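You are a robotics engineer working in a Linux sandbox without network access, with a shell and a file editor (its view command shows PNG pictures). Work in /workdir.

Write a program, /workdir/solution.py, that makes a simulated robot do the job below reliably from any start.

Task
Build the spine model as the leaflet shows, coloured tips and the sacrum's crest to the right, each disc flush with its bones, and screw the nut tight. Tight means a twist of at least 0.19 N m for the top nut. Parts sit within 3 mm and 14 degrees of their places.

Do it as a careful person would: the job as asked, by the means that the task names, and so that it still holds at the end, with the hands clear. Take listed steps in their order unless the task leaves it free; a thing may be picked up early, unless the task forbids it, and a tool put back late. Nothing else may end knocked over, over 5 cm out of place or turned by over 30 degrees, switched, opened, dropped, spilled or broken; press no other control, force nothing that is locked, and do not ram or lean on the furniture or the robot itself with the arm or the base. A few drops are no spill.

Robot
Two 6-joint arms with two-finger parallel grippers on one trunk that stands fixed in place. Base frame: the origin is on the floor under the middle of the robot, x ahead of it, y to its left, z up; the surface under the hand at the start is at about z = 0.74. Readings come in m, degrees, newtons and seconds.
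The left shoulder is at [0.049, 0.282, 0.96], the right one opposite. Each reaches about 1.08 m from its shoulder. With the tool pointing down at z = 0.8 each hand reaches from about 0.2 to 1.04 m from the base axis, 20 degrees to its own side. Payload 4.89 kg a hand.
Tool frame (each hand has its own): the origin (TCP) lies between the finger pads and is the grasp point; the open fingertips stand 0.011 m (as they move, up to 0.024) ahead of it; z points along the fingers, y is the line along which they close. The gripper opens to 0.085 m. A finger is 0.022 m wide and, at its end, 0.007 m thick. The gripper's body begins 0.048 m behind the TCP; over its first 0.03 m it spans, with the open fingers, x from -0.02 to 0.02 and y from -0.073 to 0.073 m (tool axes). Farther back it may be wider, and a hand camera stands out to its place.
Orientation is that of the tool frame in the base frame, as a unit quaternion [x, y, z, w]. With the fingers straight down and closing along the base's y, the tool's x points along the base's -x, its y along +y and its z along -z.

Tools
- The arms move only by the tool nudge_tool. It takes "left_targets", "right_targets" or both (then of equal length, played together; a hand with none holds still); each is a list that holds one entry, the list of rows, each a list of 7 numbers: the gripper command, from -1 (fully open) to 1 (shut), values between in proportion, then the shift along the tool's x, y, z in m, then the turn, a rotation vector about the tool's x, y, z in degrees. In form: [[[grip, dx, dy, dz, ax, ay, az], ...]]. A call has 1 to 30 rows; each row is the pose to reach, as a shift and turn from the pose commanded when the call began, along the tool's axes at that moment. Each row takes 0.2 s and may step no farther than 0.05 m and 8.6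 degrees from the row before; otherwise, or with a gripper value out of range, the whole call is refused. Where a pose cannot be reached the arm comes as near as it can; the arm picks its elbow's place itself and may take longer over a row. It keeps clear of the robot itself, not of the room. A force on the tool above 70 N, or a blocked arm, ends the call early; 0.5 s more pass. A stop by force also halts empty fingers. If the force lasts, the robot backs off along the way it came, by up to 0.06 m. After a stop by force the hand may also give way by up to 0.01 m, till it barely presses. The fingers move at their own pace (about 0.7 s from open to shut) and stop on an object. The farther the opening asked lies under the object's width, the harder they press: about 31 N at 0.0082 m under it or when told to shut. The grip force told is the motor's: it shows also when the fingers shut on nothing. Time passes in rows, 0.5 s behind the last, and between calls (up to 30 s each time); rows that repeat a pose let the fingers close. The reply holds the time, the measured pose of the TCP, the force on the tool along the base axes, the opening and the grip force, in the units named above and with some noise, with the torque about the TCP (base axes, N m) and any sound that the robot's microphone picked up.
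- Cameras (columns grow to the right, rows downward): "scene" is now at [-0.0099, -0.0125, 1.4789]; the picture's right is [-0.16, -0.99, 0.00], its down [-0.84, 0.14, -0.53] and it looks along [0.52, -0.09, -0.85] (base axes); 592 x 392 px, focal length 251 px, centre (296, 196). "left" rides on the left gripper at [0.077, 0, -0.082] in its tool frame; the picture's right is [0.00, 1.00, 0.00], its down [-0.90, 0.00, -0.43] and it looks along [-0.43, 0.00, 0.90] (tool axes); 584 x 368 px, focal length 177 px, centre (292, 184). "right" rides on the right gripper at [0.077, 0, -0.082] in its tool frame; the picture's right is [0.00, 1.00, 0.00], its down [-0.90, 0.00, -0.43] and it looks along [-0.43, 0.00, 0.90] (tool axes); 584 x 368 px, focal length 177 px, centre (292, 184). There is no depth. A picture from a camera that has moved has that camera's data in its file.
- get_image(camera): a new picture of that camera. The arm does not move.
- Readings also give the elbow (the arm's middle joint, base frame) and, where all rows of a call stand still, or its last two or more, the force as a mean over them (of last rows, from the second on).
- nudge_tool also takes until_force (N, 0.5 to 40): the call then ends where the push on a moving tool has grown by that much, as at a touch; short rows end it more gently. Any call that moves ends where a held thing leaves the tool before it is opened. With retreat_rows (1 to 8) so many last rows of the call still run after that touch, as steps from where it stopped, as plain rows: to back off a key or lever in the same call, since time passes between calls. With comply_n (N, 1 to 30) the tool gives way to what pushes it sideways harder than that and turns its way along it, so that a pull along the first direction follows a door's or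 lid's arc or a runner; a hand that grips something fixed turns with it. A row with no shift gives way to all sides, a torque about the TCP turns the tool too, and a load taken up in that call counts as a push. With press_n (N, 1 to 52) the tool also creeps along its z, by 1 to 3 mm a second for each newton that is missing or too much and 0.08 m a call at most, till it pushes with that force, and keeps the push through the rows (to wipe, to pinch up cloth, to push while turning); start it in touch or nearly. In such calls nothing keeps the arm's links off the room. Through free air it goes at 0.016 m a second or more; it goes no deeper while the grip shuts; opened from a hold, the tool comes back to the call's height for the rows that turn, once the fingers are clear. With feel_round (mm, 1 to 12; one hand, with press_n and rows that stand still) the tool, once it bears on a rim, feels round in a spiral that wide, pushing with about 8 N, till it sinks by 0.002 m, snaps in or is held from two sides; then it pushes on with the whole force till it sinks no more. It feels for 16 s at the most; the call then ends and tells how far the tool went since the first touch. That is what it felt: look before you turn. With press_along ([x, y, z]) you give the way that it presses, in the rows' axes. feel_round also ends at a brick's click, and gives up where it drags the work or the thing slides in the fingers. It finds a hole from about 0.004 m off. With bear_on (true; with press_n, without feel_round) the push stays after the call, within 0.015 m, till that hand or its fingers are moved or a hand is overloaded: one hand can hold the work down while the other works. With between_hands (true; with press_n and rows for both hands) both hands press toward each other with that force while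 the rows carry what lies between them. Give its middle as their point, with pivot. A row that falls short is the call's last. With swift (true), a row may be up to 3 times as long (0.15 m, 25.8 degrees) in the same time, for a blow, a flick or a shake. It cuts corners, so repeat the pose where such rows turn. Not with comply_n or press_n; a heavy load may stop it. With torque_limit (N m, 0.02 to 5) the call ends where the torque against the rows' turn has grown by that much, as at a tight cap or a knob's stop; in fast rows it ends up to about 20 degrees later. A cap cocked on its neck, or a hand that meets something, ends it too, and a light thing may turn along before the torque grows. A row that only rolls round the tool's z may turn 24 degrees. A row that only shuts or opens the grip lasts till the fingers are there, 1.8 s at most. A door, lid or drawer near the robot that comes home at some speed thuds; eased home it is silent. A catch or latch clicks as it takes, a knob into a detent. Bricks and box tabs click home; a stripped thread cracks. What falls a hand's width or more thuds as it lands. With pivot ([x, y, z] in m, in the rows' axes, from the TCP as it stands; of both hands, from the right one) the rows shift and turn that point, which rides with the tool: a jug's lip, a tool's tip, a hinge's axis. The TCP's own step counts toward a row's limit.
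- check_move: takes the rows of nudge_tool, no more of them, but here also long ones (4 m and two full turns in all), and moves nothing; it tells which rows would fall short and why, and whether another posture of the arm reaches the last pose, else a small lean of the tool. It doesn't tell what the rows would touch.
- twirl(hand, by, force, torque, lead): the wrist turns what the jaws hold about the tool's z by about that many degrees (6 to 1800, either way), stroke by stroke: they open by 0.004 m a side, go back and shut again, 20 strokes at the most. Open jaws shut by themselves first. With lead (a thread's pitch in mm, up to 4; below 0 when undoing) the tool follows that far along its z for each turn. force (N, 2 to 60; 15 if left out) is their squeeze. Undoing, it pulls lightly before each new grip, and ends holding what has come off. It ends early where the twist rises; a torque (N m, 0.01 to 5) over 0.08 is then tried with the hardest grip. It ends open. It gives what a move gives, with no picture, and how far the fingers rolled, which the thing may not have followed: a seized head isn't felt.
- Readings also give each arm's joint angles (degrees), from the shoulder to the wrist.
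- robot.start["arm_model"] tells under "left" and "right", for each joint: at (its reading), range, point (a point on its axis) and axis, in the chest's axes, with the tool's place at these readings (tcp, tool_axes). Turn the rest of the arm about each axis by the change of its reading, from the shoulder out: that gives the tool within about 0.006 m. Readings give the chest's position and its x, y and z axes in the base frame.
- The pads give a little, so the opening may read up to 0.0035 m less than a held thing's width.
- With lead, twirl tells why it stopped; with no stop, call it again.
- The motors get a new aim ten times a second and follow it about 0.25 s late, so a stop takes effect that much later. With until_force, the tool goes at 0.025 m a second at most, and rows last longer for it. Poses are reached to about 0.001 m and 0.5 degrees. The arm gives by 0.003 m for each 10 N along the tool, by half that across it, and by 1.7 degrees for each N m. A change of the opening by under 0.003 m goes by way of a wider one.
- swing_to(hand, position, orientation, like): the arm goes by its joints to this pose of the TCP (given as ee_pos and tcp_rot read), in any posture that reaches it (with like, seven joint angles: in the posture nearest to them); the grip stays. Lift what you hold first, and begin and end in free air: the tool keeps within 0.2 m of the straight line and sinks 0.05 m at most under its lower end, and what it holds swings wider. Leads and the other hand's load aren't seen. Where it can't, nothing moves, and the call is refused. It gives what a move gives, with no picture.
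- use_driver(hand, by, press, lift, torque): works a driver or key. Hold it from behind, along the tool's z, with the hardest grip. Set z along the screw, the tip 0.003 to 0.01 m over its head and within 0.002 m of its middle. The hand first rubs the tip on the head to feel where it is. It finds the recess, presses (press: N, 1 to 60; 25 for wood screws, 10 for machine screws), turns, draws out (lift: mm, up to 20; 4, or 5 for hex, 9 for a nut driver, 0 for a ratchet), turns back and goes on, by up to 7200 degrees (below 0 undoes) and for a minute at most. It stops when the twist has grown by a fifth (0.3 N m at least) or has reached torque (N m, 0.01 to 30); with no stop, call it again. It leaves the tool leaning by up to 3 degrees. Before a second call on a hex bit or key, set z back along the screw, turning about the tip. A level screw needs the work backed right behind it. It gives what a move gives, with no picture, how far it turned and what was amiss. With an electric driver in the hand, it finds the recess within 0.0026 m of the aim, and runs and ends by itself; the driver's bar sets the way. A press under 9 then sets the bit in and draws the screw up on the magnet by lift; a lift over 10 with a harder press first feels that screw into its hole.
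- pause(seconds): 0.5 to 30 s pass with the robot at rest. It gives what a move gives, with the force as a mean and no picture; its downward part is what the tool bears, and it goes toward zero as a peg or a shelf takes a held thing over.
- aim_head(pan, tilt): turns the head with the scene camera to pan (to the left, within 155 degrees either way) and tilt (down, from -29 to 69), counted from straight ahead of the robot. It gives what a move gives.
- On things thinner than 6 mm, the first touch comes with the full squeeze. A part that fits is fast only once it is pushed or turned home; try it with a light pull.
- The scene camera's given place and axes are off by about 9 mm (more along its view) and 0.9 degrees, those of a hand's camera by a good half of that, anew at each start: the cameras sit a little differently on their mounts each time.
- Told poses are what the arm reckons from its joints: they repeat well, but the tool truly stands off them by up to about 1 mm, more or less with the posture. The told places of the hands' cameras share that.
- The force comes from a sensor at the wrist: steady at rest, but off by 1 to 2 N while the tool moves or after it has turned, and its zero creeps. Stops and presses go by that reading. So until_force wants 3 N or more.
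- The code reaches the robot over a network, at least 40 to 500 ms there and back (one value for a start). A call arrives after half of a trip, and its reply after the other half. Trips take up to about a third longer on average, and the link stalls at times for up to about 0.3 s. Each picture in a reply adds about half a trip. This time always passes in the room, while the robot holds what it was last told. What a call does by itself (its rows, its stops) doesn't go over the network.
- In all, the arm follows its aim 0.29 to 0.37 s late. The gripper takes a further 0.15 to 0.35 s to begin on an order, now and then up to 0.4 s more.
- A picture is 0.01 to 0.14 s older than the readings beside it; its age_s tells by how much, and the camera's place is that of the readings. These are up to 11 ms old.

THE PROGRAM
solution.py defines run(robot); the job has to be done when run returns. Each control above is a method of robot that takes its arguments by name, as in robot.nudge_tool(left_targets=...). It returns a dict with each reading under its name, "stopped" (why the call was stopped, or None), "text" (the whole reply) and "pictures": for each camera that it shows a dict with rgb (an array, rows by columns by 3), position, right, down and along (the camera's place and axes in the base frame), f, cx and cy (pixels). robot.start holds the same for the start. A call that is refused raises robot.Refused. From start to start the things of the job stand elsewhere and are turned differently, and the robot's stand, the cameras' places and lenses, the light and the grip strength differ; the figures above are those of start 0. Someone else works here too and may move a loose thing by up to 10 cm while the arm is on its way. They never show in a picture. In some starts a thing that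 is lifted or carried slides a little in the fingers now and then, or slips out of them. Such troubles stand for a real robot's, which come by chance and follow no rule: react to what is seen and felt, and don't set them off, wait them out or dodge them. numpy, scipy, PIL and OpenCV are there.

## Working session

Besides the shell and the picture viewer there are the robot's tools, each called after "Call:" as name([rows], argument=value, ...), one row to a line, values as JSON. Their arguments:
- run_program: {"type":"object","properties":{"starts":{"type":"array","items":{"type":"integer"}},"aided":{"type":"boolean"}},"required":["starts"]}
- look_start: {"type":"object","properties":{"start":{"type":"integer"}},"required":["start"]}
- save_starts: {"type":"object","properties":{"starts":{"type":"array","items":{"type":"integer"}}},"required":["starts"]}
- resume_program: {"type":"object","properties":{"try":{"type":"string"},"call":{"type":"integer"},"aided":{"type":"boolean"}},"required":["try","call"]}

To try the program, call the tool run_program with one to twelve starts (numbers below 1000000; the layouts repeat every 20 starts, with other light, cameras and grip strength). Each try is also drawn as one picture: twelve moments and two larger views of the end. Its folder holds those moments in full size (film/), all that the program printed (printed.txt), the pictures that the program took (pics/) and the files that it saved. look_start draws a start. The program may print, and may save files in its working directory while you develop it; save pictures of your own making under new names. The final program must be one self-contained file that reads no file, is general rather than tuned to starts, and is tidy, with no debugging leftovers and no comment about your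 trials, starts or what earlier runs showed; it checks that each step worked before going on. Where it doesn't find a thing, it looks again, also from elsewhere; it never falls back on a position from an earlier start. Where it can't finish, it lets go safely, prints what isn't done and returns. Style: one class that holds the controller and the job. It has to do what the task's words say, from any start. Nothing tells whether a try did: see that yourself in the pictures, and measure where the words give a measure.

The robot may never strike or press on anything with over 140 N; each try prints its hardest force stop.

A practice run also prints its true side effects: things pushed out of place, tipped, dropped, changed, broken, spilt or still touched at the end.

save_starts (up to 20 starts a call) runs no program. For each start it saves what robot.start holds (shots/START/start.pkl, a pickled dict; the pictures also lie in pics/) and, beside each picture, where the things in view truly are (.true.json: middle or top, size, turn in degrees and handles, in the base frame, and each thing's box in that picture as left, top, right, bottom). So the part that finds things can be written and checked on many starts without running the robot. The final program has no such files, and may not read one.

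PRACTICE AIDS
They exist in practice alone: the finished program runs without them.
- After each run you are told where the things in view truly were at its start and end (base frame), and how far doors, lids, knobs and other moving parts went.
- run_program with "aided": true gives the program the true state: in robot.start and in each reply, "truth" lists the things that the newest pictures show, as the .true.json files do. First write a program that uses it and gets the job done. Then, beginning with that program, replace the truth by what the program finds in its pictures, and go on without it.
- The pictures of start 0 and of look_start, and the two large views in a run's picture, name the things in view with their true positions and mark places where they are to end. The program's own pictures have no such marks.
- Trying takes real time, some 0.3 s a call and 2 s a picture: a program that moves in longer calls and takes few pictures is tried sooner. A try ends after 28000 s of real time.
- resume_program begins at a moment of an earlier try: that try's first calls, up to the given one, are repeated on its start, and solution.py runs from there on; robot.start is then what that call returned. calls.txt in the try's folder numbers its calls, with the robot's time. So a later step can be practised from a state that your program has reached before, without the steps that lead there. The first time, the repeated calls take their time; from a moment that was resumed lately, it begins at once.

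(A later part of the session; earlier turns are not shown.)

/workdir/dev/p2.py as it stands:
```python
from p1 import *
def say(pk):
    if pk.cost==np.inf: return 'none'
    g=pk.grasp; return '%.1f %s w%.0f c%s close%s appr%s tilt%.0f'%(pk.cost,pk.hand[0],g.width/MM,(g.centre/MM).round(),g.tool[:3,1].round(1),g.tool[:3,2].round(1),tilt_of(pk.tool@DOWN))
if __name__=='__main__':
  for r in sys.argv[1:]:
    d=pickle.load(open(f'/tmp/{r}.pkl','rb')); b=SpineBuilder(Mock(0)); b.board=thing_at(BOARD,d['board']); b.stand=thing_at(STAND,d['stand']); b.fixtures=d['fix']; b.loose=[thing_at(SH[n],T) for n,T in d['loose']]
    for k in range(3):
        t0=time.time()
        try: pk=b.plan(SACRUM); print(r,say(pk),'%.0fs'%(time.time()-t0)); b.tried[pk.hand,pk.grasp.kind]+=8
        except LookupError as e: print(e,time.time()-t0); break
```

Call:
run_program(starts=[100,104,106,107,108,112], aided=true)

```text
start 100: the program ran to its end; ended at 1641 s after 999 calls; force stops 0; side effects: none; picture: runs/023_start100/film.png
truly, at the start (base frame, m): model sacrum middle [0.587, -0.004, 0.779], turned -90.0 degrees; spinal disc middle [0.371, -0.045, 0.754], turned -163.0 degrees; red-tipped vertebra middle [0.351, -0.328, 0.764], turned -170.0 degrees; spinal disc middle [0.558, -0.206, 0.754], turned -123.0 degrees; orange-tipped vertebra middle [0.491, 0.149, 0.764], turned 104.0 degrees; spinal disc middle [0.434, -0.197, 0.754], turned 50.0 degrees; yellow-tipped vertebra middle [0.6, -0.308, 0.764], turned -90.0 degrees; spinal disc middle [0.457, 0.058, 0.754], turned -94.0 degrees; green-tipped vertebra middle [0.339, 0.141, 0.764], turned 75.0 degrees; spinal disc middle [0.621, 0.216, 0.754], turned 139.0 degrees; blue-tipped vertebra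 middle [0.49, -0.314, 0.764], turned -90.0 degrees; top nut middle [0.583, -0.116, 0.756], turned -169.0 degrees; rod stand middle [0.465, -0.075, 0.884], turned -90.0 degrees; spine kit board middle [0.485, -0.075, 0.75], turned -90.0 degrees; spine leaflet middle [0.825, -0.009, 0.873], turned -91.0 degrees; kneading disc middle [0.488, -0.475, 0.751], turned -90.0 degrees
truly, at the end (base frame, m): model sacrum middle [0.626, -0.025, 0.779], turned 0.0 degrees; spinal disc middle [0.371, -0.045, 0.754], turned -163.0 degrees; red-tipped vertebra middle [0.351, -0.328, 0.764], turned -170.0 degrees; spinal disc middle [0.546, -0.215, 0.754], turned -142.0 degrees; orange-tipped vertebra middle [0.491, 0.149, 0.764], turned 104.0 degrees; spinal disc middle [0.625, -0.164, 0.754], turned 2.0 degrees; yellow-tipped vertebra middle [0.597, -0.312, 0.764], turned -80.0 degrees; spinal disc middle [0.459, 0.061, 0.754], turned -84.0 degrees; green-tipped vertebra middle [0.339, 0.141, 0.764], turned 75.0 degrees; spinal disc middle [0.621, 0.216, 0.754], turned 139.0 degrees; blue-tipped vertebra middle [0.49, -0.314, 0.764], turned -90.0 degrees; top nut middle [0.345, 0.034, 0.756], turned 106.0 degrees; machine housing middle [0.461, -0.66, 0.765], turned -90.0 degrees; massage knob middle [0.341, -0.69, 0.753], turned 90.0 degrees; massage knob middle [0.341, -0.63, 0.753], turned 90.0 degrees; drive gear middle [0.6, -0.73, 0.761], turned -90.0 degrees
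OK sacrum 209
OK sacrum 286
  the yellow vertebra is not seen where it was
OK sacrum 243
  the top nut lies differently from what was planned for
  the top nut lies differently from what was planned for
FAIL tries top nut
OK teal disc 78
The spine model is built and its nut is tight.

start 104: the program ran to its end; ended at 2253 s after 1150 calls; force stops 0; side effects: sp sacrum was dropped, not set down; picture: runs/023_start104/film.png
truly, at the start (base frame, m): model sacrum middle [0.685, 0.073, 0.779], turned -166.0 degrees; spinal disc middle [0.391, 0.133, 0.754], turned -151.0 degrees; red-tipped vertebra middle [0.399, -0.235, 0.764], turned -64.0 degrees; spinal disc middle [0.555, -0.194, 0.754], turned 128.0 degrees; orange-tipped vertebra middle [0.612, 0.288, 0.764], turned -10.0 degrees; spinal disc middle [0.465, -0.11, 0.754], turned -80.0 degrees; yellow-tipped vertebra middle [0.668, -0.26, 0.764], turned 154.0 degrees; spinal disc middle [0.533, 0.15, 0.754], turned -64.0 degrees; green-tipped vertebra middle [0.417, 0.281, 0.764], turned -176.0 degrees; spinal disc middle [0.709, 0.26, 0.752], turned 178.0 degrees; blue-tipped vertebra middle [0.383, -0.054, 0.764], turned -89.0 degrees; top nut middle [0.609, -0.02, 0.756], turned -133.0 degrees; kneading disc middle [0.538, -0.375, 0.751], turned -90.0 degrees; idler gear middle [0.645, -0.36, 0.75], turned -90.0 degrees; rod stand middle [0.515, 0.025, 0.884], turned -90.0 degrees; drive gear middle [0.65, -0.45, 0.761], turned -90.0 degrees
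truly, at the end (base frame, m): model sacrum middle [0.653, -0.124, 0.779], turned 150.0 degrees; spinal disc middle [0.391, 0.133, 0.754], turned -151.0 degrees; red-tipped vertebra middle [0.398, -0.237, 0.764], turned -64.0 degrees; spinal disc middle [0.555, -0.194, 0.754], turned 128.0 degrees; orange-tipped vertebra middle [0.612, 0.288, 0.764], turned -10.0 degrees; spinal disc middle [0.466, -0.104, 0.754], turned -82.0 degrees; yellow-tipped vertebra middle [0.668, -0.26, 0.764], turned 154.0 degrees; spinal disc middle [0.515, 0.194, 0.754], turned -118.0 degrees; green-tipped vertebra middle [0.417, 0.281, 0.764], turned -176.0 degrees; spinal disc middle [0.71, 0.26, 0.752], turned 178.0 degrees; blue-tipped vertebra middle [0.378, -0.051, 0.764], turned -94.0 degrees; top nut middle [0.619, 0.005, 0.756], turned -78.0 degrees; massage knob middle [0.391, -0.59, 0.753], turned 90.0 degrees; machine housing middle [0.511, -0.56, 0.765], turned -90.0 degrees; massage knob middle [0.391, -0.53, 0.753], turned 90.0 degrees
  the blue vertebra is not seen where it was
OK sacrum 340
  the sacrum lies differently from what was planned for
OK sacrum 480
OK sacrum 280
  the fingers have not shut to the top nut's width
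FAIL tries top nut
OK teal disc 97
The spine model is built and its nut is tight.

start 106: the program ran to its end; ended at 1354 s after 768 calls; force stops 0; side effects: sp sacrum on the floor; picture: runs/023_start106/film.png
truly, at the start (base frame, m): model sacrum middle [0.767, -0.003, 0.779], turned -122.0 degrees; spinal disc middle [0.517, 0.035, 0.754], turned 12.0 degrees; red-tipped vertebra middle [0.528, -0.299, 0.764], turned -90.0 degrees; spinal disc middle [0.675, -0.142, 0.754], turned 26.0 degrees; orange-tipped vertebra middle [0.616, 0.195, 0.764], turned -67.0 degrees; spinal disc middle [0.565, -0.16, 0.754], turned -80.0 degrees; yellow-tipped vertebra middle [0.75, -0.258, 0.764], turned -90.0 degrees; spinal disc middle [0.591, 0.089, 0.754], turned -9.0 degrees; green-tipped vertebra middle [0.48, 0.211, 0.764], turned 149.0 degrees; spinal disc middle [0.744, 0.194, 0.754], turned -89.0 degrees; blue-tipped vertebra middle [0.64, -0.264, 0.764], turned -90.0 degrees; top nut middle [0.732, -0.126, 0.756], turned 69.0 degrees; kneading disc middle [0.638, -0.425, 0.751], turned -90.0 degrees; idler gear middle [0.745, -0.41, 0.75], turned -90.0 degrees; drive gear middle [0.75, -0.5, 0.761], turned -90.0 degrees; kneading disc middle [0.52, -0.425, 0.751], turned -90.0 degrees
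truly, at the end (base frame, m): model sacrum middle [0.344, 0.085, 0.022], turned 86.0 degrees; spinal disc middle [0.517, 0.035, 0.754], turned 12.0 degrees; red-tipped vertebra middle [0.528, -0.299, 0.764], turned -90.0 degrees; spinal disc middle [0.675, -0.142, 0.754], turned 26.0 degrees; orange-tipped vertebra middle [0.616, 0.195, 0.764], turned -67.0 degrees; spinal disc middle [0.776, -0.095, 0.754], turned 180.0 degrees; yellow-tipped vertebra middle [0.75, -0.258, 0.764], turned -90.0 degrees; spinal disc middle [0.549, 0.088, 0.754], turned 86.0 degrees; green-tipped vertebra middle [0.48, 0.211, 0.764], turned 150.0 degrees; spinal disc middle [0.744, 0.194, 0.754], turned -89.0 degrees; blue-tipped vertebra middle [0.64, -0.264, 0.764], turned -90.0 degrees; top nut middle [0.776, 0.004, 0.756], turned -31.0 degrees; massage knob middle [0.491, -0.64, 0.753], turned 90.0 degrees; massage knob middle [0.491, -0.58, 0.753], turned 90.0 degrees; machine housing middle [0.611, -0.61, 0.765], turned -90.0 degrees; massage knob middle [0.491, -0.52, 0.753], turned 90.0 degrees
FAIL the sacrum is nowhere to be seen
  the fingers have not shut to the top nut's width
  the top nut has left the fingers
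  the top nut lies differently from what was planned for
FAIL tries top nut
OK teal disc 106
The spine model is built and its nut is tight.

start 107: the program ran to its end; ended at 1242 s after 700 calls; force stops 0; side effects: sp sacrum on the floor; picture: runs/023_start107/film.png
truly, at the start (base frame, m): model sacrum middle [0.635, 0.107, 0.779], turned -90.0 degrees; spinal disc middle [0.39, 0.114, 0.754], turned -78.0 degrees; red-tipped vertebra middle [0.415, -0.281, 0.764], turned 38.0 degrees; spinal disc middle [0.549, -0.145, 0.754], turned 178.0 degrees; orange-tipped vertebra middle [0.552, 0.19, 0.764], turned 86.0 degrees; spinal disc middle [0.465, -0.16, 0.754], turned -80.0 degrees; yellow-tipped vertebra middle [0.671, -0.301, 0.764], turned -79.0 degrees; spinal disc middle [0.5, 0.098, 0.754], turned 123.0 degrees; green-tipped vertebra middle [0.406, 0.229, 0.764], turned 87.0 degrees; spinal disc middle [0.635, 0.292, 0.75], turned -71.0 degrees; blue-tipped vertebra middle [0.54, -0.264, 0.764], turned -90.0 degrees; top nut middle [0.623, -0.098, 0.756], turned 112.0 degrees; idler gear middle [0.645, -0.41, 0.75], turned -90.0 degrees; kneading disc middle [0.538, -0.425, 0.751], turned -90.0 degrees; drive gear middle [0.65, -0.5, 0.761], turned -90.0 degrees; rod stand middle [0.515, -0.025, 0.884], turned -90.0 degrees
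truly, at the end (base frame, m): model sacrum middle [0.244, 0.126, 0.022], turned -68.0 degrees; spinal disc middle [0.456, 0.08, 0.754], turned 104.0 degrees; red-tipped vertebra middle [0.415, -0.281, 0.764], turned 38.0 degrees; spinal disc middle [0.549, -0.145, 0.754], turned 178.0 degrees; orange-tipped vertebra middle [0.552, 0.19, 0.764], turned 86.0 degrees; spinal disc middle [0.656, -0.075, 0.754], turned 0.0 degrees; yellow-tipped vertebra middle [0.671, -0.301, 0.764], turned -79.0 degrees; spinal disc middle [0.5, 0.098, 0.754], turned 123.0 degrees; green-tipped vertebra middle [0.406, 0.229, 0.764], turned 87.0 degrees; spinal disc middle [0.635, 0.292, 0.75], turned -71.0 degrees; blue-tipped vertebra middle [0.54, -0.264, 0.764], turned -90.0 degrees; top nut middle [0.674, 0.024, 0.756], turned 24.0 degrees; massage knob middle [0.391, -0.64, 0.753], turned 90.0 degrees; machine housing middle [0.511, -0.61, 0.765], turned -90.0 degrees; massage knob middle [0.391, -0.58, 0.753], turned 90.0 degrees; massage knob middle [0.391, -0.52, 0.753], turned 90.0 degrees
FAIL the sacrum is nowhere to be seen
  the fingers have not shut to the top nut's width
FAIL tries top nut
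OK teal disc 101
The spine model is built and its nut is tight.

start 108: the program ran to its end; ended at 758 s after 453 calls; force stops 0; side effects: none; picture: runs/023_start108/film.png
truly, at the start (base frame, m): model sacrum middle [0.585, 0.157, 0.779], turned -90.0 degrees; spinal disc middle [0.338, 0.125, 0.754], turned -76.0 degrees; red-tipped vertebra middle [0.358, -0.219, 0.764], turned -143.0 degrees; spinal disc middle [0.49, -0.109, 0.754], turned 129.0 degrees; orange-tipped vertebra middle [0.517, 0.327, 0.762], turned -87.0 degrees; spinal disc middle [0.415, -0.11, 0.754], turned -80.0 degrees; yellow-tipped vertebra middle [0.632, -0.238, 0.764], turned 179.0 degrees; spinal disc middle [0.446, 0.173, 0.754], turned 59.0 degrees; green-tipped vertebra middle [0.353, 0.242, 0.764], turned 78.0 degrees; spinal disc middle [0.625, 0.307, 0.754], turned 70.0 degrees; blue-tipped vertebra middle [0.517, -0.195, 0.764], turned 169.0 degrees; top nut middle [0.647, -0.086, 0.756], turned 109.0 degrees; idler gear middle [0.595, -0.36, 0.75], turned -90.0 degrees; rod stand middle [0.465, 0.025, 0.884], turned -90.0 degrees; spine leaflet middle [0.789, 0.05, 0.873], turned -93.0 degrees; kneading disc middle [0.488, -0.375, 0.751], turned -90.0 degrees
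truly, at the end (base frame, m): model sacrum middle [0.386, -0.114, 0.775], turned 87.0 degrees; spinal disc middle [0.338, 0.125, 0.754], turned -76.0 degrees; red-tipped vertebra middle [0.358, -0.219, 0.764], turned -143.0 degrees; spinal disc middle [0.49, -0.109, 0.754], turned 130.0 degrees; orange-tipped vertebra middle [0.517, 0.327, 0.762], turned -87.0 degrees; spinal disc middle [0.425, -0.12, 0.754], turned -74.0 degrees; yellow-tipped vertebra middle [0.632, -0.238, 0.764], turned 179.0 degrees; spinal disc middle [0.446, 0.173, 0.754], turned 59.0 degrees; green-tipped vertebra middle [0.353, 0.242, 0.764], turned 78.0 degrees; spinal disc middle [0.625, 0.307, 0.754], turned 70.0 degrees; blue-tipped vertebra middle [0.517, -0.195, 0.764], turned 169.0 degrees; top nut middle [0.647, -0.086, 0.756], turned 109.0 degrees; machine housing middle [0.461, -0.56, 0.765], turned -90.0 degrees; massage knob middle [0.341, -0.59, 0.753], turned 90.0 degrees; drive gear middle [0.6, -0.63, 0.761], turned -90.0 degrees
  the sacrum has left the fingers
OK sacrum 414
OK sacrum 108
Not done, as -1.03516326560668 is not a number from -1 to 1. Still to fit: sacrum, teal disc, red vertebra, red disc, orange vertebra, teal disc, yellow vertebra, teal disc, green vertebra, teal disc, blue vertebra, top nut.

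start 112: the program ran to its end; ended at 1520 s after 790 calls; force stops 0; side effects: sp sacrum on the floor; sp sacrum was dropped, not set down; picture: runs/023_start112/film.png
truly, at the start (base frame, m): model sacrum middle [0.662, -0.012, 0.779], turned -146.0 degrees; spinal disc middle [0.414, -0.058, 0.754], turned -143.0 degrees; red-tipped vertebra middle [0.381, -0.394, 0.764], turned -63.0 degrees; spinal disc middle [0.583, -0.249, 0.754], turned 87.0 degrees; orange-tipped vertebra middle [0.541, 0.172, 0.762], turned -98.0 degrees; spinal disc middle [0.481, -0.255, 0.754], turned -84.0 degrees; yellow-tipped vertebra middle [0.664, -0.352, 0.764], turned 56.0 degrees; spinal disc middle [0.542, 0.029, 0.754], turned -83.0 degrees; green-tipped vertebra middle [0.405, 0.153, 0.764], turned -72.0 degrees; spinal disc middle [0.686, 0.17, 0.754], turned 93.0 degrees; blue-tipped vertebra middle [0.529, -0.373, 0.764], turned -43.0 degrees; top nut middle [0.641, -0.151, 0.756], turned -103.0 degrees; rod stand middle [0.515, -0.125, 0.884], turned -90.0 degrees; spine kit board middle [0.535, -0.125, 0.75], turned -90.0 degrees; kneading disc middle [0.538, -0.525, 0.751], turned -90.0 degrees; idler gear middle [0.645, -0.51, 0.75], turned -90.0 degrees
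truly, at the end (base frame, m): spinal disc middle [0.396, 0.024, 0.754], turned 179.0 degrees; red-tipped vertebra middle [0.381, -0.394, 0.764], turned -63.0 degrees; spinal disc middle [0.583, -0.249, 0.754], turned 87.0 degrees; orange-tipped vertebra middle [0.541, 0.172, 0.762], turned -98.0 degrees; spinal disc middle [0.481, -0.255, 0.754], turned -84.0 degrees; yellow-tipped vertebra middle [0.664, -0.352, 0.764], turned 56.0 degrees; spinal disc middle [0.547, 0.029, 0.754], turned -107.0 degrees; green-tipped vertebra middle [0.405, 0.153, 0.764], turned -72.0 degrees; spinal disc middle [0.686, 0.17, 0.754], turned 93.0 degrees; blue-tipped vertebra middle [0.529, -0.373, 0.764], turned -43.0 degrees; top nut middle [0.674, -0.075, 0.756], turned -13.0 degrees; machine housing middle [0.511, -0.71, 0.765], turned -90.0 degrees; massage knob middle [0.391, -0.74, 0.753], turned 90.0 degrees; massage knob middle [0.391, -0.68, 0.753], turned 90.0 degrees; massage knob middle [0.391, -0.62, 0.753], turned 90.0 degrees; gear motor middle [0.64, -0.69, 0.76], turned -90.0 degrees
  the sacrum lies differently from what was planned for
  the sacrum lies differently from what was planned for
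OK sacrum 226
FAIL the sacrum is nowhere to be seen
FAIL tries top nut
OK teal disc 115
The spine model is built and its nut is tight.
```

```bash
cd /workdir/dev && export OMP_NUM_THREADS=1; python story.py 023_start106 > /tmp/a.txt 2>&1 & python story.py 023_start104 > /tmp/b.txt 2>&1; wait; grep -v " load w\|  put " /tmp/a.txt | cut -c1-150; echo;  grep -v " load w\|  put \|nut" /tmp/b.txt | cut -c1-150
```

```text
60 sacrum [771.   4. 749.] up[-0.  0.  1.] 0.73 | 2.4 r w7 c[31.  0. 34.] close[0. 1. 0.] appr[-0.7  0.  -0.7] tilt48
    220 FAIL the sacrum is nowhere to be seen
222 top nut [ 732. -126.  749.] up[-0.  0.  1.] 0.78 | 6.4 r w26 c[ 0.  0. 10.] close[-0. -1.  0.] appr[ 0.  0. -1.] tilt0
    235   the fingers have not shut to the top nut's width
287 top nut [706. -61. 749.] up[0. 0. 1.] 0.74 | 6.4 r w26 c[ 0.  0. 10.] close[0.7 0.7 0. ] appr[ 0.  0. -1.] tilt0
313 top nut [775. -75. 749.] up[ 0. -0.  1.] 0.75 | 6.0 r w26 c[ 0.  0. 10.] close[ 0.7 -0.7  0. ] appr[ 0.  0. -1.] tilt0
    326   the top nut has left the fingers
379 top nut [ 794. -106.  764.] up[ 0.03  0.05 -1.  ] 0.84 | 23.1 r w25 c[ 1. -0.  7.] close[-0.3 -0.9 -0.1] appr[-0. -0.  1.] tilt0
403 top nut [775. -35. 766.] up[-0.01 -0.04 -1.  ] 0.86 | 19.9 r w26 c[ 0.  0. 10.] close[0. 1. 0.] appr[-0.7  0.   0.7] tilt45
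477 top nut [749. -73. 762.] up[ 1.   -0.    0.04] 0.67 | 8.8 l w26 c[ 0.  0. 10.] close[0. 1. 0.] appr[-0.7  0.  -0.7] tilt43
501 top nut [778.   9. 753.] up[ 0.14 -0.1   0.98] 0.75 | 7.0 l w26 c[ 0.  0. 10.] close[-0. -1.  0.] appr[-0.4  0.  -0.9] tilt18
    510   the top nut lies differently from what was planned for
512 top nut [776.   7. 749.] up[ 0. -0.  1.] 0.75 | 6.0 l w26 c[ 0.  0. 10.] close[-0. -1.  0.] appr[ 0.  0. -1.] tilt0
534 top nut [776.   5. 749.] up[ 0. -0.  1.] 0.76 | 6.0 l w26 c[ 0.  0. 10.] close[ 0.7 -0.7  0. ] appr[ 0.  0. -1.] tilt0
556 top nut [776.   6. 749.] up[0. 0. 1.] 0.75 | 6.0 l w26 c[ 0.  0. 10.] close[ 1. -0.  0.] appr[ 0.  0. -1.] tilt0
578 top nut [776.   5. 749.] up[0. 0. 1.] 0.82 | 6.0 l w26 c[ 0.  0. 10.] close[0.7 0.7 0. ] appr[ 0.  0. -1.] tilt0
600 top nut [776.   7. 749.] up[0. 0. 1.] 0.77 | 6.0 l w26 c[ 0.  0. 10.] close[0. 1. 0.] appr[ 0.  0. -1.] tilt0
622 top nut [776.   5. 749.] up[ 0. -0.  1.] 0.76 | 6.0 l w26 c[ 0.  0. 10.] close[-0.7  0.7  0. ] appr[ 0.  0. -1.] tilt0
644 top nut [776.   5. 749.] up[0. 0. 1.] 0.77 | 6.0 l w26 c[ 0.  0. 10.] close[-1.  0.  0.] appr[ 0.  0. -1.] tilt0
    666 FAIL tries top nut
668 teal disc [591.  89. 749.] up[0. 0. 1.] 0.74 | 0.0 l w33 c[0. 0. 5.] close[-1.  0.  0.] appr[-0.  -0.7 -0.7] tilt48
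742 teal disc [ 565. -160.  749.] up[-0. -0.  1.] 0.76 | 0.0 r w33 c[0. 0. 5.] close[ 1. -0.  0.] appr[ 0.   0.7 -0.7] tilt48
    757 OK teal disc 106
    764 The spine model is built and its nut is tight.

60 sacrum [692.  75. 749.] up[0. 0. 1.] 0.73 | 0.0 l w48 c[ 8.  0. 36.] close[ 1.  -0.   0.1] appr[ 0.1  0.7 -0.7] tilt48
134 sacrum [ 389. -172.  809.] up[ 0.01  0.   -1.  ] 0.76 | 26.2 r w46 c[11. -6. 34.] close[1.  0.3 0. ] appr[ 0.1 -0.3  0.9] tilt20
156 sacrum [ 661. -127.  810.] up[ 0.01  0.01 -1.  ] 0.83 | 19.0 r w7 c[27.  0. 34.] close[0. 1. 0.] appr[-0.8  0.   0.6] tilt50
179 sacrum [ 653. -156.  761.] up[0.99 0.05 0.13] 0.80 | 2.0 r w7 c[31.  0. 34.] close[0. 1. 0.] appr[-0.7  0.  -0.7] tilt35
    183   the blue vertebra is not seen where it was
235 sacrum [ 653. -156.  761.] up[0.99 0.05 0.13] 0.80 | 4.4 r w7 c[31.  0. 34.] close[0. 1. 0.] appr[-0.7  0.  -0.7] tilt35
259 sacrum [ 654. -118.  749.] up[-0. -0.  1.] 0.70 | 0.0 r w48 c[ 8.  0. 36.] close[ 1.  -0.   0.1] appr[ 0.1  0.7 -0.7] tilt48
    276 OK sacrum 340
333 sacrum [468. 157. 765.] up[-0.58 -0.67  0.47] 0.66 | 19.2 l w60 c[ 2.  0. 30.] close[ 0. -0.  1.] appr[0.2 1.  0. ] tilt40
459 sacrum [ 662. -164.  764.] up[1.   0.08 0.02] 0.65 | 17.6 l w7 c[25.  0. 36.] close[0. 1. 0.] appr[-1.   0.  -0.1] tilt6
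482 sacrum [ 684. -125.  761.] up[ 0.97 -0.15  0.18] 0.63 | 2.4 r w7 c[31.  0. 34.] close[0. 1. 0.] appr[-0.7  0.  -0.7] tilt32
507 sacrum [ 654. -116.  749.] up[ 0.09 -0.    1.  ] 0.65 | 1.1 r w48 c[ 8.  0. 36.] close[ 1.  -0.   0.1] appr[ 0.1  0.7 -0.7] tilt48
    517   the sacrum lies differently from what was planned for
519 sacrum [ 653. -110.  749.] up[-0. -0.  1.] 0.65 | 2.0 r w48 c[ 8.  0. 36.] close[ 1.  -0.   0.1] appr[ 0.1  0.7 -0.7] tilt48
    534 OK sacrum 480
641 sacrum [421. 133. 761.] up[0.99 0.06 0.11] 0.59 | 9.4 l w7 c[34.  0. 31.] close[0. 1. 0.] appr[-0.4  0.  -0.9] tilt59
666 sacrum [ 647. -128.  749.] up[ 0. -0.  1.] 0.88 | 0.4 r w48 c[ 8.  0. 36.] close[ 1.  -0.   0.1] appr[ 0.1  0.7 -0.7] tilt48
    684 OK sacrum 280
1055 teal disc [ 464. -110.  749.] up[-0. -0.  1.] 0.74 | 0.0 r w33 c[0. 0. 5.] close[ 1. -0.  0.] appr[ 0.   0.7 -0.7] tilt48
1124 teal disc [539. 164. 750.] up[-0. -0.  1.] 0.73 | 0.0 l w33 c[0. 0. 5.] close[ 1. -0.  0.] appr[ 0.   0.7 -0.7] tilt48
    1139 OK teal disc 97
```

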